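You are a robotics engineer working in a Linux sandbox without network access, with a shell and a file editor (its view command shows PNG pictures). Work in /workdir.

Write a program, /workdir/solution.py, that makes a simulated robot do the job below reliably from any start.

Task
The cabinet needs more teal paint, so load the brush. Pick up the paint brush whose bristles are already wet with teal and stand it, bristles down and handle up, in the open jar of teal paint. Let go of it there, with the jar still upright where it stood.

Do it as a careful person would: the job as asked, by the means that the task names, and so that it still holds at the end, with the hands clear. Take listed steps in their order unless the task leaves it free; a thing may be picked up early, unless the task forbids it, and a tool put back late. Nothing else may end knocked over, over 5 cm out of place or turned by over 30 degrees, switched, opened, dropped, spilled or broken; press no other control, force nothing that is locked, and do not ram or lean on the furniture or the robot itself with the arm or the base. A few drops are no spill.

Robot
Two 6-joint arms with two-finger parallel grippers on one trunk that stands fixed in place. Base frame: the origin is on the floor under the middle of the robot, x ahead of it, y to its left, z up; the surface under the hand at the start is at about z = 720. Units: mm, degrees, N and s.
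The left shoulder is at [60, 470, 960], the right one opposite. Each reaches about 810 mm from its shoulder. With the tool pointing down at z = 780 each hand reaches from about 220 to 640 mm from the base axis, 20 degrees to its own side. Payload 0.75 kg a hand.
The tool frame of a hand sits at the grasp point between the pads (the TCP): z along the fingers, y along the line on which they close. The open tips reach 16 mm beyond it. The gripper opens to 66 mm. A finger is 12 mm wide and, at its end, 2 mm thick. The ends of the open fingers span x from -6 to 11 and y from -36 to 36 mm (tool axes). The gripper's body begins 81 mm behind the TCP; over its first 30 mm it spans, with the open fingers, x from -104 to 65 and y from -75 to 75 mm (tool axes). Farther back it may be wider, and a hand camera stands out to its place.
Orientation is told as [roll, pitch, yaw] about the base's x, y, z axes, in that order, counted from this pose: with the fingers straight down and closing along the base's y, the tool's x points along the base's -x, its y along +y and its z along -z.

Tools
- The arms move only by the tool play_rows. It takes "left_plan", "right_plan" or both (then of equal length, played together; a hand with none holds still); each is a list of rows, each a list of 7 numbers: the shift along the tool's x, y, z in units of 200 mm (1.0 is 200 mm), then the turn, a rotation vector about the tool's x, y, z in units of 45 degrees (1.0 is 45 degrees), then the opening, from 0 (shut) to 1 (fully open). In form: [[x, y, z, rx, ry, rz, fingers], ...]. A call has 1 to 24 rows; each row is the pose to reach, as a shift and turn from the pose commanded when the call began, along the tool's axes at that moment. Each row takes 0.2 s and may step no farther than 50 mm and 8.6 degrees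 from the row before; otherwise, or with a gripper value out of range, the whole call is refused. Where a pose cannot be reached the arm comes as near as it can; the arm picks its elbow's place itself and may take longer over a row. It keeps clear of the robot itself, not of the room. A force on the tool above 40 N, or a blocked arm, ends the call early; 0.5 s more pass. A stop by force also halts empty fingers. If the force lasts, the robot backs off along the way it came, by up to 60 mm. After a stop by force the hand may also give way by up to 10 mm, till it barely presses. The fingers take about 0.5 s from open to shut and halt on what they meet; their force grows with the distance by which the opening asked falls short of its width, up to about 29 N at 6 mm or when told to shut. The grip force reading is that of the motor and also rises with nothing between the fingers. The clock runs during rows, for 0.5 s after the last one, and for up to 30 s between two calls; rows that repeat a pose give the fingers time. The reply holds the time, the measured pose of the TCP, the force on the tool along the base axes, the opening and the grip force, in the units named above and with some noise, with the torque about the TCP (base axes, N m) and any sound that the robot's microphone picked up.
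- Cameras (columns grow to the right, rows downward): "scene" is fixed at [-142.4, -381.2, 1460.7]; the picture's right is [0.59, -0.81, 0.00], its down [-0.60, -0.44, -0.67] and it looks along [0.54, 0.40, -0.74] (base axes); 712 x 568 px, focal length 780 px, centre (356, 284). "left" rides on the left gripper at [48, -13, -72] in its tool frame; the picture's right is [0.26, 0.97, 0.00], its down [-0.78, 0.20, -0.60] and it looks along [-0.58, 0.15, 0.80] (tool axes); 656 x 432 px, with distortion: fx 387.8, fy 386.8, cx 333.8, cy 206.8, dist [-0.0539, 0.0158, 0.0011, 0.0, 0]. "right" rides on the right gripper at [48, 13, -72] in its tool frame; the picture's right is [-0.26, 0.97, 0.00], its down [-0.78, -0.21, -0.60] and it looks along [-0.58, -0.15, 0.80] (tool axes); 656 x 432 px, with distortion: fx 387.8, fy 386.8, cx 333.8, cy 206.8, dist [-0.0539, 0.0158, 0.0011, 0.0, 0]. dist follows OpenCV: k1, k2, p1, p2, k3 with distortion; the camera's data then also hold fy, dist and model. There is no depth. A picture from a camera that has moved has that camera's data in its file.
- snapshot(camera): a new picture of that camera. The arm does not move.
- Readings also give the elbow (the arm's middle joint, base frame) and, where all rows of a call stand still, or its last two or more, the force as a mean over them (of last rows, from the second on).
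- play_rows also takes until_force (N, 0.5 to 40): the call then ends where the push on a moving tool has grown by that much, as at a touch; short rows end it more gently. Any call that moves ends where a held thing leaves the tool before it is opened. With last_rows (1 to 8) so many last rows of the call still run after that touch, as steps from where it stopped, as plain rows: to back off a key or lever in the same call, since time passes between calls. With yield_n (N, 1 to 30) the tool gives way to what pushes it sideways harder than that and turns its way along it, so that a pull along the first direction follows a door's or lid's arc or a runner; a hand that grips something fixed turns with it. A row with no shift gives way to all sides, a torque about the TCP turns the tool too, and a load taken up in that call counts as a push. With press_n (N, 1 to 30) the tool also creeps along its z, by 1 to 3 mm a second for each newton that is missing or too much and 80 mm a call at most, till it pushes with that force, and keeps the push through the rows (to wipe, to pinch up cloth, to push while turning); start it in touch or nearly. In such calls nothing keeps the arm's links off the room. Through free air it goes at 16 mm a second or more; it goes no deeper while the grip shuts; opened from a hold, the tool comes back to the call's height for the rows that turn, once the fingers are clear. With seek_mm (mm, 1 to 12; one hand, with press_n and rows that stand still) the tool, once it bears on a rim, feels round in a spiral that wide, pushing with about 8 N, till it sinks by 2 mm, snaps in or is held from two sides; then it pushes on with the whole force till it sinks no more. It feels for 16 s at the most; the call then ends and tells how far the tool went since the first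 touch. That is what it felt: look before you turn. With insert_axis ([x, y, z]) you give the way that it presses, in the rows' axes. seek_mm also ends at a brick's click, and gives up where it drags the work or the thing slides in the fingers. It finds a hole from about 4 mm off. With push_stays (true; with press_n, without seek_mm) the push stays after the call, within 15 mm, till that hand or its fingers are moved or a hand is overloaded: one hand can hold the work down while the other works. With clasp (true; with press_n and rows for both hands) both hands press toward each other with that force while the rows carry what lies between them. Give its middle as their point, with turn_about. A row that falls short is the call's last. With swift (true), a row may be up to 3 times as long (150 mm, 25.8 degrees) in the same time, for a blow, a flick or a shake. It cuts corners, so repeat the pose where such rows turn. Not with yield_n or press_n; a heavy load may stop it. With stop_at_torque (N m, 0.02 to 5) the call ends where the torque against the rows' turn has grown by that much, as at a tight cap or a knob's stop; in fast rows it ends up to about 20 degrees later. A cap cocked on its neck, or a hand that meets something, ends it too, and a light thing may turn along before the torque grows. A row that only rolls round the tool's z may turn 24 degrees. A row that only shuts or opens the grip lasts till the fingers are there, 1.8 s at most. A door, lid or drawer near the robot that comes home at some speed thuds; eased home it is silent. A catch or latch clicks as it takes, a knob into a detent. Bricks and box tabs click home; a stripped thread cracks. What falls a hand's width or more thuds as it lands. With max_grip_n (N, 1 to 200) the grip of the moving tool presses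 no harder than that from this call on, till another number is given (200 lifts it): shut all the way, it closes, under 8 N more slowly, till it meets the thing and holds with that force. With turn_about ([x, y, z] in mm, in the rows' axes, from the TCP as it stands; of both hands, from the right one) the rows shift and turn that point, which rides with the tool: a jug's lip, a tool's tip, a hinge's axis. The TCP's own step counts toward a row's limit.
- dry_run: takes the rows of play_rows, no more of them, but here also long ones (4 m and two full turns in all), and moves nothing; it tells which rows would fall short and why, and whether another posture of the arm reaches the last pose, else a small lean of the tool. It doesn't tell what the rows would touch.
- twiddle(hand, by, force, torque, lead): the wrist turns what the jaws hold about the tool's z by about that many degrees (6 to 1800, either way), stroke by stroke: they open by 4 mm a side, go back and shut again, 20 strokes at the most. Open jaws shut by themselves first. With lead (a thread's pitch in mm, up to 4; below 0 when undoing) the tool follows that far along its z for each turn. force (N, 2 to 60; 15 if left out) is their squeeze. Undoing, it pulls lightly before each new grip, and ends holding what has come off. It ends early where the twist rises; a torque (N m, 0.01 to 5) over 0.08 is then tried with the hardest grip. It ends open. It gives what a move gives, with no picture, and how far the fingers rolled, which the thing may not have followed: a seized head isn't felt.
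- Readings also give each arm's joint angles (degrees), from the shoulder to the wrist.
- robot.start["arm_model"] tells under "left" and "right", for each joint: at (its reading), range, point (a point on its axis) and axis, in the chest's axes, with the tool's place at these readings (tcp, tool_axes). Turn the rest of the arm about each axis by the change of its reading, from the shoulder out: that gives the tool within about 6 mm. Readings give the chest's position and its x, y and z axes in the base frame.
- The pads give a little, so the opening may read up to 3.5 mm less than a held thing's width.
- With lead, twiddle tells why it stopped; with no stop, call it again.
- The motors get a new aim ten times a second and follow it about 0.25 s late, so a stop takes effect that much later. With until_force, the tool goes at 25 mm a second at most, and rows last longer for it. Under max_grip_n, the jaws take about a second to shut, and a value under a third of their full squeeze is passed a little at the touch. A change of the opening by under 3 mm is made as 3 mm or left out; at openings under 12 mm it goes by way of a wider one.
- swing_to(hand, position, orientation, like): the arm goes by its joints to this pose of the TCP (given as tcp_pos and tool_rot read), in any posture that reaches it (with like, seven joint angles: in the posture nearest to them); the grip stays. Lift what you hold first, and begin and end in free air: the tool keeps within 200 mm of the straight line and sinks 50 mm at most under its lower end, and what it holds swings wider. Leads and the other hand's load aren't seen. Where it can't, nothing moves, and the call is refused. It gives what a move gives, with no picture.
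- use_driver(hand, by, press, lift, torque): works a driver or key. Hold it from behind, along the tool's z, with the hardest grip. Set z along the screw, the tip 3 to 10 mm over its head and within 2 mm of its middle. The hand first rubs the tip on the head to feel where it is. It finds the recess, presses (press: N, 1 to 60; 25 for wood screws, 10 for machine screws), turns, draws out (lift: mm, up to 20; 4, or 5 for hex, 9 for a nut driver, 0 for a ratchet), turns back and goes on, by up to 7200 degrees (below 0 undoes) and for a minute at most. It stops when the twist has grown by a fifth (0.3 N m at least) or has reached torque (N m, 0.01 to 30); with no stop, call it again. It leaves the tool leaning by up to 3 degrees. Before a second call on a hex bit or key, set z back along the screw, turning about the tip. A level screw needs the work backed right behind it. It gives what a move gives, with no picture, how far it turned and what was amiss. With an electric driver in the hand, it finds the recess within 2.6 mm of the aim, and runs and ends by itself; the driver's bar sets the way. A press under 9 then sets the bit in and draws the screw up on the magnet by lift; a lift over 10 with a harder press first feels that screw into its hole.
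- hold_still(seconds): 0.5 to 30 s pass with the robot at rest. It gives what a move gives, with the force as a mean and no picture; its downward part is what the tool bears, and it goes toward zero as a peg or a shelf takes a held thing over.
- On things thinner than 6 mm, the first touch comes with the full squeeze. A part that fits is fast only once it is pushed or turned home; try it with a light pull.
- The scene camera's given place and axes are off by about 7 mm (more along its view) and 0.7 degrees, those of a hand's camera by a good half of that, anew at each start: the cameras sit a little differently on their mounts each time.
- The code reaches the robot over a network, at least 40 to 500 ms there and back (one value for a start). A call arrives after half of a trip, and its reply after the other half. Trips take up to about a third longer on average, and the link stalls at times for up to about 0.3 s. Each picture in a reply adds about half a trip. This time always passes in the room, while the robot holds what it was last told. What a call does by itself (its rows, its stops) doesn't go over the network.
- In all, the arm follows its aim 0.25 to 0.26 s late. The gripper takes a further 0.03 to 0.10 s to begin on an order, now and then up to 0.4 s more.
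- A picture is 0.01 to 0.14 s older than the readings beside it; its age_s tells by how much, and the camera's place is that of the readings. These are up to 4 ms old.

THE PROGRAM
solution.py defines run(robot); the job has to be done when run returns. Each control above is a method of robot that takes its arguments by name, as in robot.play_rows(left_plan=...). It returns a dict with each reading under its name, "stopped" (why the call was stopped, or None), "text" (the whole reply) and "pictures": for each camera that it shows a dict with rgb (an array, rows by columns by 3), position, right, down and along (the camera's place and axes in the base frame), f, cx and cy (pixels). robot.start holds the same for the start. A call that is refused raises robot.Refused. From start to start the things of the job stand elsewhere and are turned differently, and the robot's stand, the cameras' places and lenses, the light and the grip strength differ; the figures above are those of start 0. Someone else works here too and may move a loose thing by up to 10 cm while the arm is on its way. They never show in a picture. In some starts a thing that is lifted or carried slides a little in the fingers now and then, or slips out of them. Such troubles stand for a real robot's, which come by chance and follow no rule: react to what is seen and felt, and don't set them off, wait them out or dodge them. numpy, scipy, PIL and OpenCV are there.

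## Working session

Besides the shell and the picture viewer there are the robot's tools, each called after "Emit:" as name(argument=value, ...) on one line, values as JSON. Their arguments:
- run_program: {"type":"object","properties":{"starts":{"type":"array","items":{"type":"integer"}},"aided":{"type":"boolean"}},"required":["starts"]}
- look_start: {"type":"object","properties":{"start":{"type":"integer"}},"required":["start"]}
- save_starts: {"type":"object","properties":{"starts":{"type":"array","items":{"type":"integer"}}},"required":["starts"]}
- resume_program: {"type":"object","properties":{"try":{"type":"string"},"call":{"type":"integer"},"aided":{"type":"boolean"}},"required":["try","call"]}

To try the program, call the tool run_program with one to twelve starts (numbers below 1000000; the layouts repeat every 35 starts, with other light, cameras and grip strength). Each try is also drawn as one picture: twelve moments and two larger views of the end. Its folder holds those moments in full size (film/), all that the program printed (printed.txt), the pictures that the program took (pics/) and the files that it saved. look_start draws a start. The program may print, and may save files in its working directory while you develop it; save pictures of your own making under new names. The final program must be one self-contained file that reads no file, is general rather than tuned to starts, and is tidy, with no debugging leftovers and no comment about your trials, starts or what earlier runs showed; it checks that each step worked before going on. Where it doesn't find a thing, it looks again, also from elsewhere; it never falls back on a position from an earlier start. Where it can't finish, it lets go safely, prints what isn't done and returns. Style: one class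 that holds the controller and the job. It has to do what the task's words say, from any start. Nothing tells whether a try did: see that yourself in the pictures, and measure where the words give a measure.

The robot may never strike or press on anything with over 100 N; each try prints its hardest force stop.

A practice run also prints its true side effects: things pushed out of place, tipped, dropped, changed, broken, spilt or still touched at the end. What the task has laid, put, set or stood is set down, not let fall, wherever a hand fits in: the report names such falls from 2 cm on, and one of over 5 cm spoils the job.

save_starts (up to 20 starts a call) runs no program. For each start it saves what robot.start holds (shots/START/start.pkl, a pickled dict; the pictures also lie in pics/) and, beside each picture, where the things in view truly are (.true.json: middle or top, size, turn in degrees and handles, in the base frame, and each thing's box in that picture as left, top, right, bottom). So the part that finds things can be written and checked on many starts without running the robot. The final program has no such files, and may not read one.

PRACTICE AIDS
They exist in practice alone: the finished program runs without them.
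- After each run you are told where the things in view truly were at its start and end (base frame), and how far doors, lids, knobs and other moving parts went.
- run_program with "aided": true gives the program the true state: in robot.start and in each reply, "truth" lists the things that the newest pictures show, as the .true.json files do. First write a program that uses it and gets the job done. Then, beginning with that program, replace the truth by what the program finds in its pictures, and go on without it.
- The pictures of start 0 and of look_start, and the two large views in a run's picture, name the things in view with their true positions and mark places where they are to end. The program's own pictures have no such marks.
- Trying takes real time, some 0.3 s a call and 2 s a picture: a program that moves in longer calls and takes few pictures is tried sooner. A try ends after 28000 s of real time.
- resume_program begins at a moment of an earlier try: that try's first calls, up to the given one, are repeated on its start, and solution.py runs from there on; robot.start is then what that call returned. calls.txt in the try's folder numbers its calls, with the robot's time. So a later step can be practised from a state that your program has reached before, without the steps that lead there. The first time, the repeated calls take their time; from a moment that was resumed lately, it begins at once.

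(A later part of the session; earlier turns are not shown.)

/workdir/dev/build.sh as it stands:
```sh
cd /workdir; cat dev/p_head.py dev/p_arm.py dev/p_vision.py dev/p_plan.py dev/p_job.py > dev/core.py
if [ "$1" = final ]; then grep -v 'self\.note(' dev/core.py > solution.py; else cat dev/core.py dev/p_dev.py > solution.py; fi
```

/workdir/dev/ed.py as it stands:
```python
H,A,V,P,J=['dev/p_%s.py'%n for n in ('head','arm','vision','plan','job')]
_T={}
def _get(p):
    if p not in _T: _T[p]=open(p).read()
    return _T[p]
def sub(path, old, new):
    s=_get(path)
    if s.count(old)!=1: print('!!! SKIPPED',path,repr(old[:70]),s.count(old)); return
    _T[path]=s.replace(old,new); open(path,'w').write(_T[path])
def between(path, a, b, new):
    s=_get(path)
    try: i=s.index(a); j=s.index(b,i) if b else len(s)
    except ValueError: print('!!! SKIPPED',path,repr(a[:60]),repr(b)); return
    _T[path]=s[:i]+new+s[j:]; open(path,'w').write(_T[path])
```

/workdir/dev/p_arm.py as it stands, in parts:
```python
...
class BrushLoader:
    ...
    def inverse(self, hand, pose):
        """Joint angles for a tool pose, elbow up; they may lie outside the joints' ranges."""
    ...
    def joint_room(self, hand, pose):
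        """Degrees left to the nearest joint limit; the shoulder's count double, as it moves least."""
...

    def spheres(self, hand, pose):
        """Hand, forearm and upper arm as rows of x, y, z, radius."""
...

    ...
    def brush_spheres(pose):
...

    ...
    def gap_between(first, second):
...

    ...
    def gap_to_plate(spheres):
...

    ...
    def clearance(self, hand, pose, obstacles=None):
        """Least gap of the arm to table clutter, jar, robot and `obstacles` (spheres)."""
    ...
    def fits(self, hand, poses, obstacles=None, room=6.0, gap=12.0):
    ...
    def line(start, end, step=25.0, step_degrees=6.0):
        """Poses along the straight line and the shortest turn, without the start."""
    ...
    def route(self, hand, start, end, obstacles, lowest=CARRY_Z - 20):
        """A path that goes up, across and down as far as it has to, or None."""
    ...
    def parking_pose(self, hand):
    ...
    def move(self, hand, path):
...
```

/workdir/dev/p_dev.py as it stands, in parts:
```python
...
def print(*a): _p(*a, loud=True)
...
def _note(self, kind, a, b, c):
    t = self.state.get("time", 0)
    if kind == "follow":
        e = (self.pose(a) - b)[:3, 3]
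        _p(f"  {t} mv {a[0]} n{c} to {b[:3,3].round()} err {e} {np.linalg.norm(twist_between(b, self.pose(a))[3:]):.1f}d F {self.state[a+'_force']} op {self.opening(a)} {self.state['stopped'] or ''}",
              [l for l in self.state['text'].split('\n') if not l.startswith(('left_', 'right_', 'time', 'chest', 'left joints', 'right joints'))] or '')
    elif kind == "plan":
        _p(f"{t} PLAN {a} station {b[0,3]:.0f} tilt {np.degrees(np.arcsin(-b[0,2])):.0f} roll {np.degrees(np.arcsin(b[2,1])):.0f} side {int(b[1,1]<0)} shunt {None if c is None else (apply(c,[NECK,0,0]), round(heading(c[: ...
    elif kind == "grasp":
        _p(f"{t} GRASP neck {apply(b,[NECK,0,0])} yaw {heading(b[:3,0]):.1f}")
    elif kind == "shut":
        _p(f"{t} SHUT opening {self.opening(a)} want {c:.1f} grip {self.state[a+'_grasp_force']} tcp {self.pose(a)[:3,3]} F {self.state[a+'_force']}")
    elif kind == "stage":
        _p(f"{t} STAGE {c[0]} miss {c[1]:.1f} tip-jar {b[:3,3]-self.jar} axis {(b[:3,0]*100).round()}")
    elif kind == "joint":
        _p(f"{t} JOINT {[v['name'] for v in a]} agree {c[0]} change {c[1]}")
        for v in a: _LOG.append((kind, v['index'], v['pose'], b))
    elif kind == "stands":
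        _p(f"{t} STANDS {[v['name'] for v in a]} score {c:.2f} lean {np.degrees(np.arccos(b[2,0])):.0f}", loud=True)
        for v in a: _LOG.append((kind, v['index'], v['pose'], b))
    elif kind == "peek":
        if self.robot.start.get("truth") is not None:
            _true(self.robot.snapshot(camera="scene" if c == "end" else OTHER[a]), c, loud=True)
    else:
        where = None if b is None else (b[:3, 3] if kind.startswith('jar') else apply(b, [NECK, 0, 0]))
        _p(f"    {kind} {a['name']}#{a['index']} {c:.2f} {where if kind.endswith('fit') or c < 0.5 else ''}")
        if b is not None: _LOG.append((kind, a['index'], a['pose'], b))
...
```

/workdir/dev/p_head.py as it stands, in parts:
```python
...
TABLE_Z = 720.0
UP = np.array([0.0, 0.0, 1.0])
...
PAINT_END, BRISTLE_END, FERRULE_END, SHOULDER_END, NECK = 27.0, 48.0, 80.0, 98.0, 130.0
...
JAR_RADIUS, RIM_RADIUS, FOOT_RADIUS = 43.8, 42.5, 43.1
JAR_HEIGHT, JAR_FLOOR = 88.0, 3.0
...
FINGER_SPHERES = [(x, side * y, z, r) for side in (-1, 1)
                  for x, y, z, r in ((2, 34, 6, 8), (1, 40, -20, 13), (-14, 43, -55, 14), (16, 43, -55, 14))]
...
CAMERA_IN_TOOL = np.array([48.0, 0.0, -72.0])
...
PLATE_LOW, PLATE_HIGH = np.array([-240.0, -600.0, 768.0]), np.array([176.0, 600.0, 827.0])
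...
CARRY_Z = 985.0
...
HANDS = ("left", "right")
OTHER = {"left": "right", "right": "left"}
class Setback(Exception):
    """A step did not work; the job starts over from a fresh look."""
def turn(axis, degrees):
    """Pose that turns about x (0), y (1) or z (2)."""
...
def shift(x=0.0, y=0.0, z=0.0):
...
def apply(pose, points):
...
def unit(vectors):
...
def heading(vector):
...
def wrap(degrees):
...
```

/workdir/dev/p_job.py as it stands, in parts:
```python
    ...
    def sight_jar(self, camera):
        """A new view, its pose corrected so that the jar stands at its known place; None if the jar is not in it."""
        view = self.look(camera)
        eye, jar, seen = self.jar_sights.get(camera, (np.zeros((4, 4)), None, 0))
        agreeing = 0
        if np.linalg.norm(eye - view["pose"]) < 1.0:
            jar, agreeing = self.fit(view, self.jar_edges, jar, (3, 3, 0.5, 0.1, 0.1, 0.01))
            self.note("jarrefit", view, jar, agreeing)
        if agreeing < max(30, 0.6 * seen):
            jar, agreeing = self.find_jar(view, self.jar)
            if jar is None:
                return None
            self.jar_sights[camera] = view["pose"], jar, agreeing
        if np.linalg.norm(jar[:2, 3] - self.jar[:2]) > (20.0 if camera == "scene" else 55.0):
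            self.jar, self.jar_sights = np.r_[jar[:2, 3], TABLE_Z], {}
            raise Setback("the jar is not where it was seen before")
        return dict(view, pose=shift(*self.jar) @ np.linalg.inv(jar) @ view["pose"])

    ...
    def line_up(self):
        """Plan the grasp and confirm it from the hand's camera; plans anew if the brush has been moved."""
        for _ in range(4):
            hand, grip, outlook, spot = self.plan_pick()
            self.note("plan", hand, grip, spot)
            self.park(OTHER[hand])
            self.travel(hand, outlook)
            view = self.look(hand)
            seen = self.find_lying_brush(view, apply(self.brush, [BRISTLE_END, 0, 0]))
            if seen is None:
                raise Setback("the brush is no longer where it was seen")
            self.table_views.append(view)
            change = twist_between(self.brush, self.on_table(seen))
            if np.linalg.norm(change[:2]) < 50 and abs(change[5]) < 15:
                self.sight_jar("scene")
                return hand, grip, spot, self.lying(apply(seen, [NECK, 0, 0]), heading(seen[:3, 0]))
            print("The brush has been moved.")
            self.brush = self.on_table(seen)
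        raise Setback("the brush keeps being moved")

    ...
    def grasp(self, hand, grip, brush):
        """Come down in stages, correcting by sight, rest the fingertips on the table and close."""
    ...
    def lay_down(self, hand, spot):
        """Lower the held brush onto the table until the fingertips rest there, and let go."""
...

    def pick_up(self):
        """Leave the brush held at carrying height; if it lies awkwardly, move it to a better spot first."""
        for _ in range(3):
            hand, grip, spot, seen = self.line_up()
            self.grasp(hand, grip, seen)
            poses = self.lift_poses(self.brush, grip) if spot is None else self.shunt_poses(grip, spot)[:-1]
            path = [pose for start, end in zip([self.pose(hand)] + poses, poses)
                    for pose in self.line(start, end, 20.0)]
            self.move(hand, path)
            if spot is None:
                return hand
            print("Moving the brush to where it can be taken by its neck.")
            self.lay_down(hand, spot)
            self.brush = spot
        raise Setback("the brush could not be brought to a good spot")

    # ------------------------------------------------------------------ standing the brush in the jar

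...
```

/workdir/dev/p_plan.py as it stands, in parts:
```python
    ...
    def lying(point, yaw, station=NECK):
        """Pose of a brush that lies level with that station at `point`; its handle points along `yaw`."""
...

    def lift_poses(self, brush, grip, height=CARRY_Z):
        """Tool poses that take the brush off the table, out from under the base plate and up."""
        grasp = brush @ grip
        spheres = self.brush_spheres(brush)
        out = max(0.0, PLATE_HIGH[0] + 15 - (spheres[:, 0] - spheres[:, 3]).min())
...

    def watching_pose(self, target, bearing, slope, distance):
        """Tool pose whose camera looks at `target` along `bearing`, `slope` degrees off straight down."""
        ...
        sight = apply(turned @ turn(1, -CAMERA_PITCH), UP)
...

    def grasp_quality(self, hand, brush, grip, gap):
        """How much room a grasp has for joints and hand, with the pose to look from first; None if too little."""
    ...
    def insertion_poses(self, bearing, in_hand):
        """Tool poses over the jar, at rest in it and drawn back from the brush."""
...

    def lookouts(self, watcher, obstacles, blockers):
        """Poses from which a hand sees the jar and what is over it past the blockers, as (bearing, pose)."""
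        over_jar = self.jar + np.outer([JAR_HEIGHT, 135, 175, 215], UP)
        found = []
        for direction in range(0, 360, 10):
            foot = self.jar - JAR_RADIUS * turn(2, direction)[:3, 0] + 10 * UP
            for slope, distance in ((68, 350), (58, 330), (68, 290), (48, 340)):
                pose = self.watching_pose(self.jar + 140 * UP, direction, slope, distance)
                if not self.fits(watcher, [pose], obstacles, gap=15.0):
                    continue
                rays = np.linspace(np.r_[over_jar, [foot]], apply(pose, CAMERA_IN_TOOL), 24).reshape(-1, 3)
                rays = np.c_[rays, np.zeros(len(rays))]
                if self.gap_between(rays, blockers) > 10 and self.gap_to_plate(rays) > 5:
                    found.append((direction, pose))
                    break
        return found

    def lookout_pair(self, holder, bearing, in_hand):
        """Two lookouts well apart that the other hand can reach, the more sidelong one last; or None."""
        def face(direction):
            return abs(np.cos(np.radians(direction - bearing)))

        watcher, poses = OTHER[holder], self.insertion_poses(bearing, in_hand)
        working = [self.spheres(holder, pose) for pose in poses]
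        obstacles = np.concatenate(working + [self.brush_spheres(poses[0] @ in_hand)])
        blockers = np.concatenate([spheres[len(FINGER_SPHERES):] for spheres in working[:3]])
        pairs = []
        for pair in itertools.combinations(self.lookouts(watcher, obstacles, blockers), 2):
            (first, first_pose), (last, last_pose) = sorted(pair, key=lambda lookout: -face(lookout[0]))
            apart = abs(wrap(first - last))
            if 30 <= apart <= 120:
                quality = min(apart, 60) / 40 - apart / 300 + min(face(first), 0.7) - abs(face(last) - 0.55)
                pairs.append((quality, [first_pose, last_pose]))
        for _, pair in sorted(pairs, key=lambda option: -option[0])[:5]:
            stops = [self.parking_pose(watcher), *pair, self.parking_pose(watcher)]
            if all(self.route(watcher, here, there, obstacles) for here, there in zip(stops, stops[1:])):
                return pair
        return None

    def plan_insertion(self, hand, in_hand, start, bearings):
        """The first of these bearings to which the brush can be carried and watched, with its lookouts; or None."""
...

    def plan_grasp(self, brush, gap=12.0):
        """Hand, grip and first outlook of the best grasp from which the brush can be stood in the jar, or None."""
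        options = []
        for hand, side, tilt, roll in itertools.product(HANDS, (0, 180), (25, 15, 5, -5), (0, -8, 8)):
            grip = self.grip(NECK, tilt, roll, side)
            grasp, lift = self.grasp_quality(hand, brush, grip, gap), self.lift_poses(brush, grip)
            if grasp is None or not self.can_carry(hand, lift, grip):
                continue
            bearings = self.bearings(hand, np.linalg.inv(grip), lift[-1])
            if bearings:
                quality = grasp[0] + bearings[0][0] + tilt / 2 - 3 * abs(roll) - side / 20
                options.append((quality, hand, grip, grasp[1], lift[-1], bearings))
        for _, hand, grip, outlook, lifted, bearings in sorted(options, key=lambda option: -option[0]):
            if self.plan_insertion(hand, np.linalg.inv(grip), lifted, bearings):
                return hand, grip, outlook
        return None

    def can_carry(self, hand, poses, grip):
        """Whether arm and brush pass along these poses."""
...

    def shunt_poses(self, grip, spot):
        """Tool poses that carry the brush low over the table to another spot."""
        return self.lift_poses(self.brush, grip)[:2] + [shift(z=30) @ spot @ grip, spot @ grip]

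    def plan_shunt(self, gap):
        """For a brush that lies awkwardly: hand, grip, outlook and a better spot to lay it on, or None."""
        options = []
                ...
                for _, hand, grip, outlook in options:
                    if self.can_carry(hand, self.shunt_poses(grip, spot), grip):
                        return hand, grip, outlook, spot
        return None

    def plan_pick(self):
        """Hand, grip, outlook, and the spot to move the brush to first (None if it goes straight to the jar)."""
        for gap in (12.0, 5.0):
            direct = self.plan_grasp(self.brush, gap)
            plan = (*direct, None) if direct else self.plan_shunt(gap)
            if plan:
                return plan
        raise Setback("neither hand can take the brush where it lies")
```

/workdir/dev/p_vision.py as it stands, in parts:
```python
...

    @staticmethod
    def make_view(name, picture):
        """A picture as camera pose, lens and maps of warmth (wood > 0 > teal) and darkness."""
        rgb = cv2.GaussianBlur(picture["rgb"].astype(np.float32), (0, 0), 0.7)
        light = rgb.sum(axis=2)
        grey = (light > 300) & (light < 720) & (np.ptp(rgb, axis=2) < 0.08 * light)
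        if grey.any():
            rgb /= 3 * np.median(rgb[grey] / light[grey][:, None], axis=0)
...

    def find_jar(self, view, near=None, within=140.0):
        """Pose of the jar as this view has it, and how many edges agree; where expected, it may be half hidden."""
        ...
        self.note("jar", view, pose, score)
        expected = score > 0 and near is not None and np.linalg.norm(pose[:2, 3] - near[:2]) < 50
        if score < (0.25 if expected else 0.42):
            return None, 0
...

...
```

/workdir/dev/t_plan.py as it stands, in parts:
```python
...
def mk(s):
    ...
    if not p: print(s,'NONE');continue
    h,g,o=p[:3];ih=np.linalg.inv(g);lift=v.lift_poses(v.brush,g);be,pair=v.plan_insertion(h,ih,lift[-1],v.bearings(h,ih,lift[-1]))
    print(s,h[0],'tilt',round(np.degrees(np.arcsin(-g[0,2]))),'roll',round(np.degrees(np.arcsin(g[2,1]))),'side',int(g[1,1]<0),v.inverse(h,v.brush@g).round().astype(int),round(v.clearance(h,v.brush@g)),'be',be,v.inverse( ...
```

```bash
cd /workdir; cat > dev/t_lo.py <<'E'
import sys; sys.path.insert(0,'dev')
from t_plan import *
np.set_printoptions(precision=0,suppress=True,linewidth=200)
for s in map(int,sys.argv[1:]):
    v=mk(s); print('==',s,'jar',v.jar,'neck',apply(v.brush,[NECK,0,0]).round(),'yaw',round(heading(v.brush[:3,0])))
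    for hand,side,tilt in itertools.product(HANDS,(0,180),(25,15,5,-5)):
        grip=v.grip(NECK,tilt,0,side); g=v.grasp_quality(hand,v.brush,grip,12.); ih=np.linalg.inv(grip)
        r=[(min(min(v.joint_room(hand,p) for p in ps),min(v.clearance(hand,p) for p in ps)-3),b,[round(v.joint_room(hand,p)) for p in ps],[round(v.clearance(hand,p)) for p in ps],v.inverse(hand,ps[0])) for b in range(0,360,15) for ps in [v.insertion_poses(b,ih)]]
        r=max(r,key=lambda x:x[0]); print(hand,side,tilt,'grasp',g is not None,v.inverse(hand,v.brush@grip),round(v.clearance(hand,v.brush@grip)),'| best',*r[1:])
    st=v.robot.start; v.table_views=[dict(v.make_view('scene',st['pictures']['scene']))]
    t=time.time()
    try: h,g,o,spot=v.plan_pick(); print('PICK',h,round(g[0,3]),None if spot is None else (apply(spot,[NECK,0,0]),round(heading(spot[:3,0]))),round(time.time()-t,1))
    except Setback as e: print(e)
E
python3 dev/t_lo.py 11 14 19 26 33
```

```text
== 11 jar [ 358. -286.  720.] neck [ 441. -100.  727.] yaw 15
left 0 25 grasp False [999. 999. 999. 999. 999. 999.] 24 | best 0 [-1858, -1858, -1858, -1858] [97, 40, 38, 61] [999. 999. 999. 999. 999. 999.]
left 0 15 grasp False [999. 999. 999. 999. 999. 999.] 45 | best 0 [-1858, -1858, -1858, -1858] [97, 38, 21, 38] [999. 999. 999. 999. 999. 999.]
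left 0 5 grasp False [999. 999. 999. 999. 999. 999.] 63 | best 0 [-1858, -1858, -1858, -1858] [97, 21, 6, 28] [999. 999. 999. 999. 999. 999.]
left 0 -5 grasp False [999. 999. 999. 999. 999. 999.] 54 | best 0 [-1858, -1858, -1858, -1858] [97, -16, -16, -17] [999. 999. 999. 999. 999. 999.]
left 180 25 grasp False [999. 999. 999. 999. 999. 999.] 31 | best 0 [-1858, -1858, -1858, -1858] [97, 15, 36, 9] [999. 999. 999. 999. 999. 999.]
left 180 15 grasp False [999. 999. 999. 999. 999. 999.] 44 | best 0 [-1858, -1858, -1858, -1858] [83, 22, 34, -22] [999. 999. 999. 999. 999. 999.]
left 180 5 grasp False [999. 999. 999. 999. 999. 999.] 54 | best 0 [-1858, -1858, -1858, -1858] [69, 10, 10, -14] [999. 999. 999. 999. 999. 999.]
left 180 -5 grasp False [999. 999. 999. 999. 999. 999.] 63 | best 0 [-1858, -1858, -1858, -1858] [65, -21, -21, -22] [999. 999. 999. 999. 999. 999.]
right 0 25 grasp False [999. 999. 999. 999. 999. 999.] 24 | best 120 [33, 30, 30, 34] [97, 40, 38, 75] [   5.   11.  110.   52.   93. -129.]
right 0 15 grasp True [41. 63. 45.  7. 85. 25.] 45 | best 105 [38, 23, 23, 27] [97, 38, 21, 63] [   0.    9.  122.   66.   88. -132.]
right 0 5 grasp True [43. 54. 63.  3. 67. 27.] 63 | best 285 [10, 20, 22, 13] [97, 26, 6, 50] [ 56.  28.  98. -55. 116. 138.]
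right 0 -5 grasp True [45. 48. 77. -3. 51. 32.] 54 | best 75 [21, -3, -2, -5] [97, 17, -4, 37] [  -2.    8.  146.  102.   85. -154.]
right 180 25 grasp False [999. 999. 999. 999. 999. 999.] 31 | best 90 [48, 43, 43, 43] [97, 40, 40, 74] [  2.  -3. 130.  67.  71.  57.]
right 180 15 grasp True [  42.   62.   48.    7.   83. -155.] 44 | best 90 [45, 43, 43, 44] [97, 34, 34, 57] [ -1.   2. 133.  75.  77.  47.]
right 180 5 grasp True [  43.   53.   65.    3.   66. -153.] 54 | best 45 [17, 19, 21, 11] [65, 10, 10, 13] [ 16. -12. 161. 144.  55.  18.]
right 180 -5 grasp True [  45.   47.   78.   -3.   51. -148.] 63 | best 60 [22, 28, 30, 24] [65, -12, -12, -13] [  3.   4. 156. 122.  79.  17.]
PICK right 132 (array([ 441., -100.,  727.]), -15) 1.4
== 14 jar [414. -48. 720.] neck [460.  89. 727.] yaw -15
left 0 25 grasp False [999. 999. 999. 999. 999. 999.] 24 | best 255 [53, 39, 35, 50] [97, 40, 38, 75] [ 41.  40.  63.  63.  61. -89.]
left 0 15 grasp False [41. 78. 19.  7. 97. 26.] 32 | best 345 [43, 42, 38, 46] [97, 38, 21, 63] [ 70.  36.  77. -83.  51. 105.]
left 0 5 grasp True [43. 62. 50.  2. 72. 27.] 28 | best 240 [31, 5, 3, 10] [97, 26, 6, 50] [  38.   55.   49.   83.   80. -103.]
left 0 -5 grasp True [44. 54. 66. -3. 56. 31.] 27 | best 255 [47, 16, 13, 22] [97, 17, -4, 37] [  39.   47.   73.  103.   70. -122.]
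left 180 25 grasp False [999. 999. 999. 999. 999. 999.] 31 | best 345 [42, 37, 36, 40] [97, 40, 40, 47] [ 69.  35.  73. -66.  50. -90.]
left 180 15 grasp False [  41.   74.   27.    7.   93. -154.] 31 | best 270 [36, 38, 36, 41] [97, 34, 34, 57] [43. 33. 83. 89. 44. 71.]
left 180 5 grasp True [  43.   61.   52.    2.   71. -153.] 28 | best 0 [44, 17, 15, 25] [91, 10, 10, 21] [ 73.  48.  64. -87.  71. -70.]
left 180 -5 grasp True [  45.   54.   67.   -3.   55. -149.] 27 | best 240 [24, -7, -9, -5] [65, -12, -12, -13] [37. 58. 51. 93. 83. 71.]
right 0 25 grasp False [999. 999. 999. 999. 999. 999.] 24 | best 0 [51, 46, 45, 50] [97, 40, 38, 75] [ 67.  26.  88. -69.  59. 102.]
right 0 15 grasp False [999. 999. 999. 999. 999. 999.] 32 | best 15 [39, 32, 34, 33] [97, 38, 21, 63] [ 65.  21. 103. -95.  47. 120.]
right 0 5 grasp False [999. 999. 999. 999. 999. 999.] 28 | best 0 [51, 34, 36, 34] [97, 26, 6, 33] [ 69.  31.  94. -94.  68. 124.]
right 0 -5 grasp False [999. 999. 999. 999. 999. 999.] 27 | best 120 [35, 17, 17, 16] [97, 17, -4, 37] [  29.   46.   74.   90.   91. -120.]
right 180 25 grasp False [999. 999. 999. 999. 999. 999.] 31 | best 0 [51, 46, 45, 50] [97, 40, 40, 42] [ 67.  26.  89. -69.  59. -77.]
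right 180 15 grasp False [999. 999. 999. 999. 999. 999.] 31 | best 15 [39, 43, 41, 46] [97, 34, 34, 39] [ 65.  22. 104. -96.  47. -59.]
right 180 5 grasp False [999. 999. 999. 999. 999. 999.] 28 | best 0 [58, 45, 43, 51] [91, 10, 10, 21] [ 70.  32.  94. -94.  68. -55.]
right 180 -5 grasp False [999. 999. 999. 999. 999. 999.] 27 | best 30 [32, 28, 26, 31] [65, -12, -12, -13] [  61.   26.  116. -143.   58.  -22.]
PICK left 86 (array([460.,  89., 727.]), 15) 0.8
== 19 jar [ 296. -251.  720.] neck [290.  -5. 727.] yaw 44
left 0 25 grasp True [54. 51. 77. 32. 53. 78.] 24 | best 0 [-1858, -1858, -1858, -1858] [97, 20, 37, 45] [999. 999. 999. 999. 999. 999.]
left 0 15 grasp True [58. 50. 75. 19. 52. 91.] 45 | best 285 [3, -3, -2, 4] [97, 38, 21, 63] [ 71.  53.  46.  20.  11. -21.]
left 0 5 grasp True [ 62.  51.  72.   6.  55. 103.] 58 | best 285 [0, 7, -4, 3] [97, 26, 6, 40] [  71.   53.   53.  147.    8. -148.]
left 0 -5 grasp True [ 66.  53.  68.  -5.  61. 113.] 45 | best 285 [6, 0, -13, 0] [97, 17, -4, 15] [  71.   55.   56.  169.   22. -169.]
left 180 25 grasp True [  55.   51.   77.   32.   53. -101.] 31 | best 285 [3, 6, -11, -1] [97, 40, 40, 54] [ 71.  57.  33.   7.  30. 172.]
left 180 15 grasp True [ 59.  50.  75.  19.  53. -88.] 44 | best 285 [2, -2, -3, 5] [97, 34, 34, 46] [ 71.  52.  48.  23.  10. 156.]
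left 180 5 grasp True [ 63.  51.  72.   6.  55. -77.] 30 | best 285 [0, 8, -5, 4] [88, 10, 10, 21] [ 71.  53.  54. 150.   8.  29.]
left 180 -5 grasp False [ 66.  54.  67.  -5.  61. -67.] 11 | best 285 [6, -1, -15, 2] [65, -12, -12, -13] [ 71.  55.  56. 169.  23.  10.]
right 0 25 grasp False [999. 999. 999. 999. 999. 999.] 24 | best 315 [33, 27, 27, 31] [97, 40, 38, 50] [ 72.  10. 114. -51.  93. 131.]
right 0 15 grasp True [62. 63. 49.  5. 82. 17.] 45 | best 135 [25, 23, 22, 26] [97, 38, 21, 63] [  13.   16.  111.   55.  101. -137.]
right 0 5 grasp True [63. 55. 65.  2. 65. 18.] 58 | best 285 [5, 15, 18, 8] [97, 26, 6, 40] [ 66.  31.  95. -47. 121. 143.]
right 0 -5 grasp True [64. 48. 79. -2. 49. 22.] 45 | best 165 [-3, 6, 9, -1] [97, 17, -4, 37] [  21.   37.   92.   50.  129. -144.]
right 180 25 grasp False [  61.   77.   22.    7.  105. -163.] 31 | best 105 [48, 43, 43, 45] [97, 40, 40, 74] [ 10.  -2. 130.  63.  76.  54.]
right 180 15 grasp True [  62.   62.   51.    5.   81. -163.] 44 | best 90 [36, 34, 34, 33] [97, 34, 34, 57] [  7.  -5. 142.  82.  71.  45.]
right 180 5 grasp True [  63.   54.   67.    2.   64. -162.] 30 | best 75 [24, 26, 27, 22] [85, 10, 10, 21] [  9.  -5. 154. 106.  70.  30.]
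right 180 -5 grasp False [  65.   48.   80.   -2.   48. -158.] 11 | best 75 [23, 29, 30, 27] [65, -12, -12, -13] [  8.   5. 155. 112.  83.  18.]
PICK left 132 (array([335.,  -5., 727.]), 104) 1.5
== 26 jar [307. -43. 720.] neck [241. 192. 727.] yaw 114
left 0 25 grasp False [ 53.  24. 143. 155.  13.  13.] -18 | best 255 [41, 38, 36, 41] [97, 40, 38, 75] [ 50.  25.  90.  72.  49. -98.]
left 0 15 grasp False [ 55.  23. 137.  29.   6. 141.] -13 | best 225 [42, 29, 29, 34] [97, 38, 21, 63] [  45.   44.   63.   71.   84. -106.]
left 0 5 grasp False [ 56.  25. 129.   2.  21. 168.] -13 | best 240 [54, 37, 35, 41] [97, 26, 6, 50] [  45.   37.   83.   89.   72. -119.]
left 0 -5 grasp False [ 57.  29. 121.  -1.  35. 172.] -6 | best 240 [47, 26, 25, 29] [97, 17, -4, 37] [  44.   41.   85.   99.   79. -126.]
left 180 25 grasp False [  54.   23.  143.  154.   12. -165.] -13 | best 240 [58, 52, 50, 56] [97, 40, 40, 74] [47. 32. 78. 66. 66. 79.]
left 180 15 grasp False [ 55.  23. 136.  25.   7. -35.] -13 | best 240 [58, 45, 43, 54] [97, 34, 34, 57] [46. 34. 81. 78. 68. 69.]
left 180 5 grasp False [ 56.  26. 128.   2.  21. -12.] -12 | best 225 [39, 19, 19, 21] [91, 10, 10, 21] [44. 47. 65. 81. 87. 68.]
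left 180 -5 grasp False [ 57.  29. 120.  -1.  36.  -8.] -5 | best 225 [35, 8, 8, 7] [65, -12, -12, -13] [44. 51. 66. 90. 91. 63.]
right 0 25 grasp False [999. 999. 999. 999. 999. 999.] -18 | best 105 [46, 42, 41, 46] [97, 40, 38, 75] [  42.   15.  106.   74.   54. -108.]
right 0 15 grasp False [999. 999. 999. 999. 999. 999.] -13 | best 90 [36, 20, 22, 22] [97, 38, 21, 63] [  44.   11.  119.  104.   44. -129.]
right 0 5 grasp False [999. 999. 999. 999. 999. 999.] -13 | best 120 [47, 32, 32, 33] [97, 26, 6, 50] [  37.   28.  100.   87.   79. -127.]
right 0 -5 grasp False [999. 999. 999. 999. 999. 999.] -6 | best 120 [40, 27, 28, 27] [97, 17, -4, 37] [  36.   33.  101.   95.   86. -133.]
right 180 25 grasp False [999. 999. 999. 999. 999. 999.] -13 | best 105 [46, 43, 42, 47] [97, 40, 40, 74] [ 41.  15. 107.  74.  54.  70.]
right 180 15 grasp False [999. 999. 999. 999. 999. 999.] -13 | best 90 [37, 45, 43, 48] [97, 34, 34, 57] [ 44.  12. 120. 105.  45.  50.]
right 180 5 grasp False [999. 999. 999. 999. 999. 999.] -12 | best 75 [30, 22, 21, 26] [91, 10, 10, 21] [ 50.  12. 129. 145.  46.  21.]
right 180 -5 grasp False [999. 999. 999. 999. 999. 999.] -5 | best 75 [23, 20, 19, 24] [65, -12, -12, -13] [ 50.  18. 131. 152.  62.  14.]
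PICK left 86 (array([331., 192., 727.]), 114) 0.6
== 33 jar [366. -79. 720.] neck [234. 186. 727.] yaw 170
left 0 25 grasp False [ 73.  26. 135. -75.  23. -46.] -29 | best 255 [46, 41, 40, 44] [97, 40, 38, 75] [ 47.  37.  68.  65.  54. -89.]
left 0 15 grasp False [ 67.  25. 132. -41.  19. -84.] -29 | best 345 [49, 37, 33, 49] [97, 38, 21, 49] [ 76.  39.  72. -80.  57. 103.]
left 0 5 grasp False [  61.   26.  127.  -10.   24. -120.] -22 | best 240 [39, 13, 11, 20] [97, 26, 6, 50] [  43.   50.   58.   85.   75. -106.]
left 0 -5 grasp False [  56.   28.  122.    7.   34. -139.] -6 | best 240 [33, 3, 1, 7] [97, 17, -4, 37] [  43.   53.   59.   95.   78. -113.]
left 180 25 grasp False [ 72.  26. 135. -74.  23. 132.] -16 | best 255 [46, 41, 39, 44] [97, 40, 40, 74] [47. 37. 69. 65. 54. 90.]
left 180 15 grasp False [ 66.  25. 131. -40.  19.  94.] -16 | best 255 [47, 38, 34, 50] [97, 34, 34, 57] [46. 38. 74. 81. 55. 76.]
left 180 5 grasp False [ 61.  26. 127.  -9.  24.  59.] -16 | best 240 [39, 12, 10, 19] [91, 10, 10, 21] [43. 51. 58. 85. 75. 73.]
left 180 -5 grasp False [ 56.  29. 121.   6.  34.  40.] 0 | best 240 [32, 2, -1, 5] [65, -12, -12, -13] [43. 54. 59. 96. 78. 66.]
right 0 25 grasp False [999. 999. 999. 999. 999. 999.] -29 | best 0 [53, 45, 46, 48] [97, 40, 38, 66] [ 71.  18. 101. -70.  61. 109.]
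right 0 15 grasp False [999. 999. 999. 999. 999. 999.] -29 | best 15 [43, 26, 27, 28] [97, 38, 21, 49] [ 70.  14. 115. -96.  51. 125.]
right 0 5 grasp False [999. 999. 999. 999. 999. 999.] -22 | best 75 [26, 8, 9, 7] [97, 26, 6, 50] [  38.   13.  125.  130.   50. -149.]
right 0 -5 grasp False [999. 999. 999. 999. 999. 999.] -6 | best 120 [34, 33, 33, 31] [97, 17, -4, 37] [  28.   37.   92.   89.   92. -129.]
right 180 25 grasp False [999. 999. 999. 999. 999. 999.] -16 | best 105 [54, 49, 48, 54] [97, 40, 40, 74] [ 32.  19. 100.  70.  62.  70.]
right 180 15 grasp False [999. 999. 999. 999. 999. 999.] -16 | best 90 [44, 48, 47, 51] [97, 34, 34, 57] [ 33.  15. 115.  95.  52.  55.]
right 180 5 grasp False [999. 999. 999. 999. 999. 999.] -16 | best 30 [42, 34, 32, 38] [86, 10, 10, 16] [  65.   14.  126. -132.   50.  -29.]
right 180 -5 grasp False [999. 999. 999. 999. 999. 999.] 0 | best 60 [10, 9, 8, 11] [65, -12, -12, -13] [ 47.  18. 132. 165.  61.   8.]
PICK left 86 (array([324., 186., 727.]), 170) 0.9
```

```bash
cd /workdir; python3 - <<'E'
exec(open('dev/ed.py').read())
between(P,"    def lookouts(self","    def plan_insertion",'''    def lookouts(self, watcher, obstacles, blockers):
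        """Poses from which a hand sees the jar and what is over it past the blockers: (direction, distance, pose)."""
        over_jar = self.jar + np.outer([JAR_HEIGHT, 135, 175, 215], UP)
        found = []
        for direction in range(0, 360, 10):
            foot = self.jar - JAR_RADIUS * turn(2, direction)[:3, 0] + 10 * UP
            for slope, distance in ((68, 350), (58, 330), (68, 290), (48, 340), (62, 420), (50, 420), (62, 510)):
                pose = self.watching_pose(self.jar + 140 * UP, direction, slope, distance)
                if not self.fits(watcher, [pose], obstacles, gap=15.0):
                    continue
                rays = np.linspace(np.r_[over_jar, [foot]], apply(pose, CAMERA_IN_TOOL), 24).reshape(-1, 3)
                rays = np.c_[rays, np.zeros(len(rays))]
                if self.gap_between(rays, blockers) > 10 and self.gap_to_plate(rays) > 5:
                    found.append((direction, distance, pose))
                    break
        return found

    def lookout_pair(self, holder, bearing, in_hand):
        """Two lookouts well apart that the other hand can reach, or None.

        The first shows the brush's flat face; the last, where the hand stays, shows its lean.
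        """
        def alike(one, other):
            return abs(np.cos(np.radians(one - other)))

        watcher, poses = OTHER[holder], self.insertion_poses(bearing, in_hand)
        working = [self.spheres(holder, pose) for pose in poses]
        obstacles = np.concatenate(working + [self.brush_spheres(poses[0] @ in_hand)])
        blockers = np.concatenate([spheres[len(FINGER_SPHERES):] for spheres in working[:3]])
        from_scene = heading(self.jar - self.robot.start["pictures"]["scene"]["position"])
        pairs = []
        for first, last in itertools.permutations(self.lookouts(watcher, obstacles, blockers), 2):
            apart = abs(wrap(first[0] - last[0]))
            if 20 <= apart <= 120:
                quality = (min(apart, 60) / 40 - apart / 300 - max(first[1], 350) / 300 - max(last[1], 350) / 150
                           + min(alike(first[0], bearing), 0.7) - abs(alike(last[0], bearing) - 0.55)
                           - alike(last[0], from_scene) / 2)
                pairs.append((quality, [first[2], last[2]]))
        for _, pair in sorted(pairs, key=lambda option: -option[0])[:5]:
            stops = [self.parking_pose(watcher), *pair, self.parking_pose(watcher)]
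            if all(self.route(watcher, here, there, obstacles) for here, there in zip(stops, stops[1:])):
                return pair
        return None

''')
sub(V,'''        expected = score > 0 and near is not None and np.linalg.norm(pose[:2, 3] - near[:2]) < 50
''','''        expected = score > 0 and near is not None and self.agrees(view, pose, near)
''')
sub(V,'''    def find_jar(self''','''    @staticmethod
    def agrees(view, pose, place):
        """Whether a thing seen at `pose` may be at `place`, given how far the camera's aim can be off."""
        distance = np.linalg.norm(place - view["pose"][:3, 3])
        return np.linalg.norm(pose[:2, 3] - place[:2]) < 8 + distance * np.radians(1.6 * view["angle_error"])

    def find_jar(self''')
sub(J,'''        if np.linalg.norm(jar[:2, 3] - self.jar[:2]) > (20.0 if camera == "scene" else 55.0):
''','''        if not self.agrees(view, jar, self.jar):
''')
E
sh dev/build.sh; time python3 dev/t_plan.py
```

```text
0 r tilt 25 roll 0 side 0 [  62   45   91  -31   26 -122] 24 be 135 [  18   14  107   51   95 -130] [-40, -100] 0.8s
1 r tilt 25 roll -8 side 1 [ 57  59  60  27  47 -84] 23 be 330 [ 70  31  80 -62  81 -70] [-120, -90] 0.3s
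2 l tilt 25 roll 0 side 0 [50 52 75  5 78 10] 24 be 345 [ 74  38  68 -65  55  89] [120, 50] 0.5s
3 l tilt 15 roll 0 side 1 [ 42  36 106   5  23 -12] 44 be 225 [48 39 74 73 80 69] [40, 100] 0.4s
4 l tilt 15 roll 0 side 0 [ 44  32 117  11  18 156] 45 be 330 [ 72  44  63 -80  40  93] [110, 30] 0.4s
5 r tilt 25 roll 0 side 0 [ 57  48  83  28  30 125] 24 be 345 [ 63  28  85 -66  69 105] [-80, -110] 0.9s
6 l tilt 15 roll 8 side 1 [ 56  26 129 -44  21  72] 28 be 255 [57 34 82 85 52 72] [110, 50] 0.3s
7 l tilt 25 roll 0 side 0 [46 55 68 22 73 47] 24 be 345 [ 71  45  55 -61  56  81] [50, 110] 0.5s
8 l tilt 15 roll 0 side 1 [ 54  48  80 -17  57 114] 44 be 255 [46 34 83 84 54 71] [80, 20] 0.9s
9 l tilt 25 roll 0 side 0 [ 28  27 133  68  25  48] 24 be 330 [ 72  37  69 -63  41  80] [140, 80] 0.5s
10 l tilt 25 roll -8 side 1 [  36   25  137   96   18 -119] 32 be 225 [54 35 74 65 66 81] [50, 110] 0.4s
11 NONE
12 l tilt 25 roll 0 side 0 [ 60  44  93 -14  66 -23] 24 be 225 [ 53  39  65  62  77 -99] [40, 100] 0.6s
13 l tilt 25 roll 0 side 0 [35 50 80 16 72 30] 24 be 255 [ 57  24  92  73  43 -97] [70, 130] 0.6s
14 NONE
15 l tilt 25 roll 0 side 0 [ 16  33 117  49  32  64] 24 be 330 [ 76   8 117 -84  39 109] [140, 90] 0.7s
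16 l tilt 25 roll 0 side 0 [38 52 75  6 78 11] 24 be 240 [ 59  37  69  65  57 -90] [60, 120] 0.5s
17 l tilt 25 roll 0 side 0 [ 61  56  67 -25  68 -58] 24 be 255 [ 49  42  60  62  55 -84] [70, 130] 0.8s
18 r tilt 25 roll 0 side 0 [45 56 66 30 56 86] 24 be 15 [ 52  47  51 -53  41  65] [-50, -90] 0.4s
19 NONE
20 r tilt 15 roll 0 side 1 [59 54 67  0 44  0] 44 be 120 [ 13   5 129  65  88  43] [-50, -110] 0.5s
21 l tilt 25 roll 8 side 0 [ 25  23 145 113  20  43] 25 be 315 [ 79  22  94 -75  37  95] [140, 80] 0.4s
22 r tilt 15 roll 0 side 1 [63 40 97  2 28 -6] 19 be 75 [29 38 75 85 43 77] [-60, 0] 0.4s
23 r tilt 15 roll 8 side 0 [48 60 55 16 73 31] 46 be 105 [   9   17  110   66   89 -129] [-30, -90] 0.6s
24 l tilt 25 roll 0 side 0 [44 57 65  3 83  7] 24 be 255 [  54   20   97   75   44 -100] [70, 130] 0.5s
25 r tilt 25 roll 0 side 0 [  63   54   71  -19   34 -140] 24 be 135 [  28   26   88   56   92 -119] [-40, -100] 0.8s
26 NONE
27 l tilt 25 roll 0 side 0 [ 36  39 104  43  36  75] 24 be 330 [ 75  40  64 -62  44  79] [150, 90] 0.5s
28 l tilt 25 roll 0 side 0 [33 53 73 27 64 59] 24 be 330 [ 62  41  62 -56  34  67] [110, 40] 0.5s
29 l tilt 15 roll 8 side 1 [ 62  41  95  -4  27 -19] 38 be 315 [  72   49   55  -69   19 -105] [140, 80] 0.5s
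30 l tilt 15 roll 0 side 0 [28 55 66  4 73 14] 45 be 0 [ 77  38  74 -76  71 107] [130, 60] 0.6s
31 l tilt 25 roll 0 side 0 [ 65  46  88 -18  66 -33] 24 be 315 [ 81  47  51 -52  40  64] [140, 80] 1.1s
32 l tilt 25 roll 0 side 0 [45 44 92  0 69  0] 18 be 345 [ 68  20  97 -74  46 101] [120, 50] 0.5s
33 NONE
34 l tilt 25 roll 0 side 0 [38 54 72 24 69 51] 24 be 345 [ 77  41  61 -63  59  87] [50, 110] 0.7s
real	0m18.276s
user	0m18.369s
sys	0m0.076s
```

```bash
cd /workdir; python3 - <<'E'
exec(open('dev/ed.py').read())
between(P,"    def lift_poses(self","    def watching_pose",'''    def first_lift(self, brush, grip):
        """Tool poses that take the brush off the table and out from under the base plate."""
        spheres = self.brush_spheres(brush)
        out = max(0.0, PLATE_HIGH[0] + 15 - (spheres[:, 0] - spheres[:, 3]).min())
        return [shift(z=22) @ brush @ grip, shift(out, 0, 22) @ brush @ grip]

    def lift_poses(self, hand, brush, grip):
        """Tool poses on up to carrying height, nearer to the shoulder if the reach asks for it; or None."""
        poses = self.first_lift(brush, grip)
        poses.append(shift(z=60) @ poses[-1])
        inward = unit((self.arms[hand]["shoulder"] - poses[-1][:3, 3]) * [1, 1, 0])
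        for pull in (0, 40, 80):
            top = shift(*(pull * inward + (CARRY_Z - poses[-1][2, 3]) * UP)) @ poses[-1]
            if self.can_carry(hand, poses + [top], grip):
                return poses + [top]
        return None

''')
sub(P,'''(0, 180), (25, 15, 5, -5), (0, -8, 8)):''','''(0, 180), (25, 20, 15, 10), (0, -8, 8)):''')
sub(P,'''            grasp, lift = self.grasp_quality(hand, brush, grip, gap), self.lift_poses(brush, grip)
            if grasp is None or not self.can_carry(hand, lift, grip):
                continue
            bearings = self.bearings(hand, np.linalg.inv(grip), lift[-1])
''','''            grasp = self.grasp_quality(hand, brush, grip, gap)
            lift = grasp and self.lift_poses(hand, brush, grip)
            bearings = lift and self.bearings(hand, np.linalg.inv(grip), lift[-1])
''')
sub(P,'''        return self.lift_poses(self.brush, grip)[:2] + [''','''        return self.first_lift(self.brush, grip) + [''')
sub(P,'''        """Hand, grip and first outlook of the best grasp from which the brush can be stood in the jar, or None."""''','''        """Hand, grip, outlook and lift of the best grasp from which the brush can be stood in the jar, or None."""''')
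sub(P,'''                options.append((quality, hand, grip, grasp[1], lift[-1], bearings))
        for _, hand, grip, outlook, lifted, bearings in sorted(options, key=lambda option: -option[0]):
            if self.plan_insertion(hand, np.linalg.inv(grip), lifted, bearings):
                return hand, grip, outlook
''','''                options.append((quality, hand, grip, grasp[1], lift, bearings))
        for _, hand, grip, outlook, lift, bearings in sorted(options, key=lambda option: -option[0]):
            if self.plan_insertion(hand, np.linalg.inv(grip), lift[-1], bearings):
                return hand, grip, outlook, lift
''')
sub(P,'''        """For a brush that lies awkwardly: hand, grip, outlook and a better spot to lay it on, or None."""''','''        """For a brush that lies awkwardly: hand, grip, outlook and the way to a better spot, or None."""''')
sub(P,'''                    if self.can_carry(hand, self.shunt_poses(grip, spot), grip):
                        return hand, grip, outlook, spot
''','''                    way = self.first_lift(self.brush, grip) + [shift(z=30) @ spot @ grip, spot @ grip]
                    if self.can_carry(hand, way, grip):
                        return hand, grip, outlook, way
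''')
between(P,"    def shunt_poses(self","    def plan_shunt","")
between(P,"    def plan_pick(self",None,'''    def plan_pick(self):
        """Hand, grip, outlook, and the way to carry the brush: up, or first to a better spot on the table."""
        for gap in (12.0, 5.0):
            plan = self.plan_grasp(self.brush, gap) or self.plan_shunt(gap)
            if plan:
                return plan
        raise Setback("neither hand can take the brush where it lies")

''')
sub(J,'''            hand, grip, outlook, spot = self.plan_pick()
            self.note("plan", hand, grip, spot)
''','''            hand, grip, outlook, way = self.plan_pick()
            self.note("plan", hand, grip, way)
''')
sub(J,"return hand, grip, spot, self.lying(","return hand, grip, way, self.lying(")
between(J,"    def pick_up(self","    # ------------------------------------------------------------------ standing the brush",'''    def pick_up(self):
        """Leave the brush held at carrying height; if it lies awkwardly, move it to a better spot first."""
        for _ in range(3):
            hand, grip, way, seen = self.line_up()
            self.grasp(hand, grip, seen)
            lifted = way[-1][2, 3] > TABLE_Z + 100
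            drift = self.pose(hand) @ np.linalg.inv(shift(z=-22) @ way[0])
            poses = [self.pose(hand)] + [drift @ pose for pose in way[:2]] + (way[2:] if lifted else way[2:-1])
            self.move(hand, [pose for start, end in zip(poses, poses[1:]) for pose in self.line(start, end, 20.0)])
            if lifted:
                return
            print("Moving the brush to where it can be taken by its neck.")
            self.brush = way[-1] @ self.in_hand
            self.lay_down(hand, self.brush)
        raise Setback("the brush could not be brought to a good spot")

''')
sub('dev/p_dev.py',"shunt {None if c is None else (apply(c,[NECK,0,0]), round(heading(c[:3,0])))}","to {c[-1][:3,3].round()}")
sub('dev/t_plan.py',"lift=v.lift_poses(v.brush,g)","lift=p[3]")
E
sh dev/build.sh; time python3 dev/t_plan.py | cut -c1-110
```

```text
0 r tilt 20 roll 0 side 0 [  61   46   87  -20   32 -133] 35 be 135 [  17   16  107   54   97 -132] [-40, -100
1 r tilt 20 roll -8 side 1 [ 59  60  57  19  49 -76] 28 be 330 [ 71  33  81 -67  82 -67] [-80, -100] 0.8s
2 l tilt 20 roll 0 side 0 [50 48 81  4 70 10] 35 be 345 [ 74  38  71 -73  55  96] [120, 50] 0.6s
3 l tilt 10 roll 0 side 1 [ 43  38 102   2  31  -9] 49 be 225 [47 40 75 78 82 66] [40, 100] 0.5s
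4 l tilt 15 roll 0 side 0 [ 44  32 117  11  18 156] 45 be 330 [ 72  44  63 -80  40  93] [110, 30] 0.4s
5 r tilt 20 roll 0 side 0 [ 58  49  79  18  36 134] 35 be 345 [ 64  29  87 -72  70 110] [-80, -110] 1.3s
6 l tilt 10 roll 0 side 1 [ 50  25 129 -15  17  40] 38 be 240 [55 39 77 87 61 68] [110, 50] 0.3s
7 l tilt 20 roll 0 side 0 [48 53 71 18 68 49] 35 be 345 [ 71  44  58 -69  54  88] [50, 110] 0.7s
8 l tilt 20 roll 0 side 1 [ 56  50  78 -22  60 119] 38 be 240 [45 42 65 69 70 80] [70, 10] 1.2s
9 l tilt 20 roll 0 side 0 [ 31  26 132  55  22  63] 35 be 330 [ 72  37  73 -75  40  92] [140, 80] 0.6s
10 l tilt 10 roll 0 side 1 [ 45  25 130  12  16 -30] 37 be 240 [53 35 85 88 63 64] [50, 110] 0.4s
11 r tilt 15 roll 0 side 1 [  42   62   48    7   83 -155] 44 be 75 [  0  -6 143  87  66  46] [-100, -40] 0.8s
12 l tilt 20 roll 0 side 0 [ 59  41  97 -12  60 -24] 34 be 225 [  52   40   67   68   77 -103] [40, 100] 1.3s
13 l tilt 20 roll 0 side 0 [36 47 84 14 65 31] 35 be 225 [  51   40   66   68   77 -103] [40, 100] 1.2s
14 l tilt 10 roll 0 side 1 [  42   66   42    5   81 -154] 29 be 345 [ 70  37  80 -92  53 -67] [40, 100] 0.4s
15 l tilt 25 roll 0 side 0 [ 16  33 117  49  32  64] 24 be 330 [ 76   8 117 -84  39 109] [140, 90] 1.4s
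16 l tilt 20 roll 0 side 0 [38 48 81  5 70 11] 35 be 240 [ 58  37  72  73  57 -97] [60, 120] 0.9s
17 l tilt 20 roll 0 side 0 [ 59  54  70 -21  65 -61] 34 be 255 [ 48  42  63  71  54 -91] [70, 130] 1.9s
18 r tilt 20 roll 0 side 0 [47 56 65 23 56 92] 35 be 15 [ 52  46  56 -65  37  77] [-50, -90] 0.9s
19 r tilt 15 roll 0 side 0 [62 63 49  5 82 17] 45 be 135 [  13   16  111   55  101 -137] [-40, -100] 1.3s
20 r tilt 20 roll 0 side 1 [59 51 74  0 35  0] 38 be 135 [ 18   9 119  54  94  44] [-50, -110] 1.0s
21 l tilt 25 roll 8 side 0 [ 25  23 145 113  20  43] 25 be 315 [ 79  22  94 -75  37  95] [140, 80] 0.7s
22 r tilt 10 roll 0 side 1 [63 42 92  1 36 -5] 22 be 75 [28 39 77 95 45 68] [-60, 0] 0.6s
23 r tilt 10 roll 0 side 1 [  51   60   55    7   73 -141] 49 be 75 [ 10   2 139 101  63  40] [-110, -50] 1.2s
24 l tilt 20 roll 0 side 0 [44 53 72  3 75  7] 35 be 225 [  49   37   73   68   78 -106] [40, 100] 1.0s
25 r tilt 20 roll 0 side 0 [  62   56   65  -13   42 -147] 35 be 135 [  27   28   89   60   94 -121] [-40, -10
26 NONE
27 l tilt 20 roll 0 side 0 [ 39  38 103  33  36  86] 35 be 330 [ 75  39  68 -72  43  89] [150, 90] 0.7s
28 l tilt 20 roll 0 side 0 [35 51 75 22 61 62] 35 be 330 [ 62  40  66 -70  31  82] [110, 40] 0.7s
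29 r tilt 10 roll 0 side 1 [ 65  66  42  -5  80 150] 49 be 120 [ 13  21 110  68  93  47] [-80, -20] 0.5s
30 l tilt 20 roll 0 side 0 [27 59 59  5 82 14] 35 be 0 [ 76  37  73 -70  70 103] [130, 70] 0.8s
31 l tilt 25 roll 0 side 0 [ 65  46  88 -18  66 -33] 24 be 315 [ 81  47  51 -52  40  64] [140, 80] 1.2s
32 l tilt 25 roll 0 side 0 [45 44 92  0 69  0] 18 be 345 [ 68  20  97 -74  46 101] [120, 50] 0.5s
33 NONE
34 l tilt 20 roll 0 side 0 [40 51 75 20 65 53] 35 be 345 [ 78  41  64 -71  59  94] [50, 110] 0.7s
real	0m29.708s
user	0m29.791s
sys	0m0.072s
```

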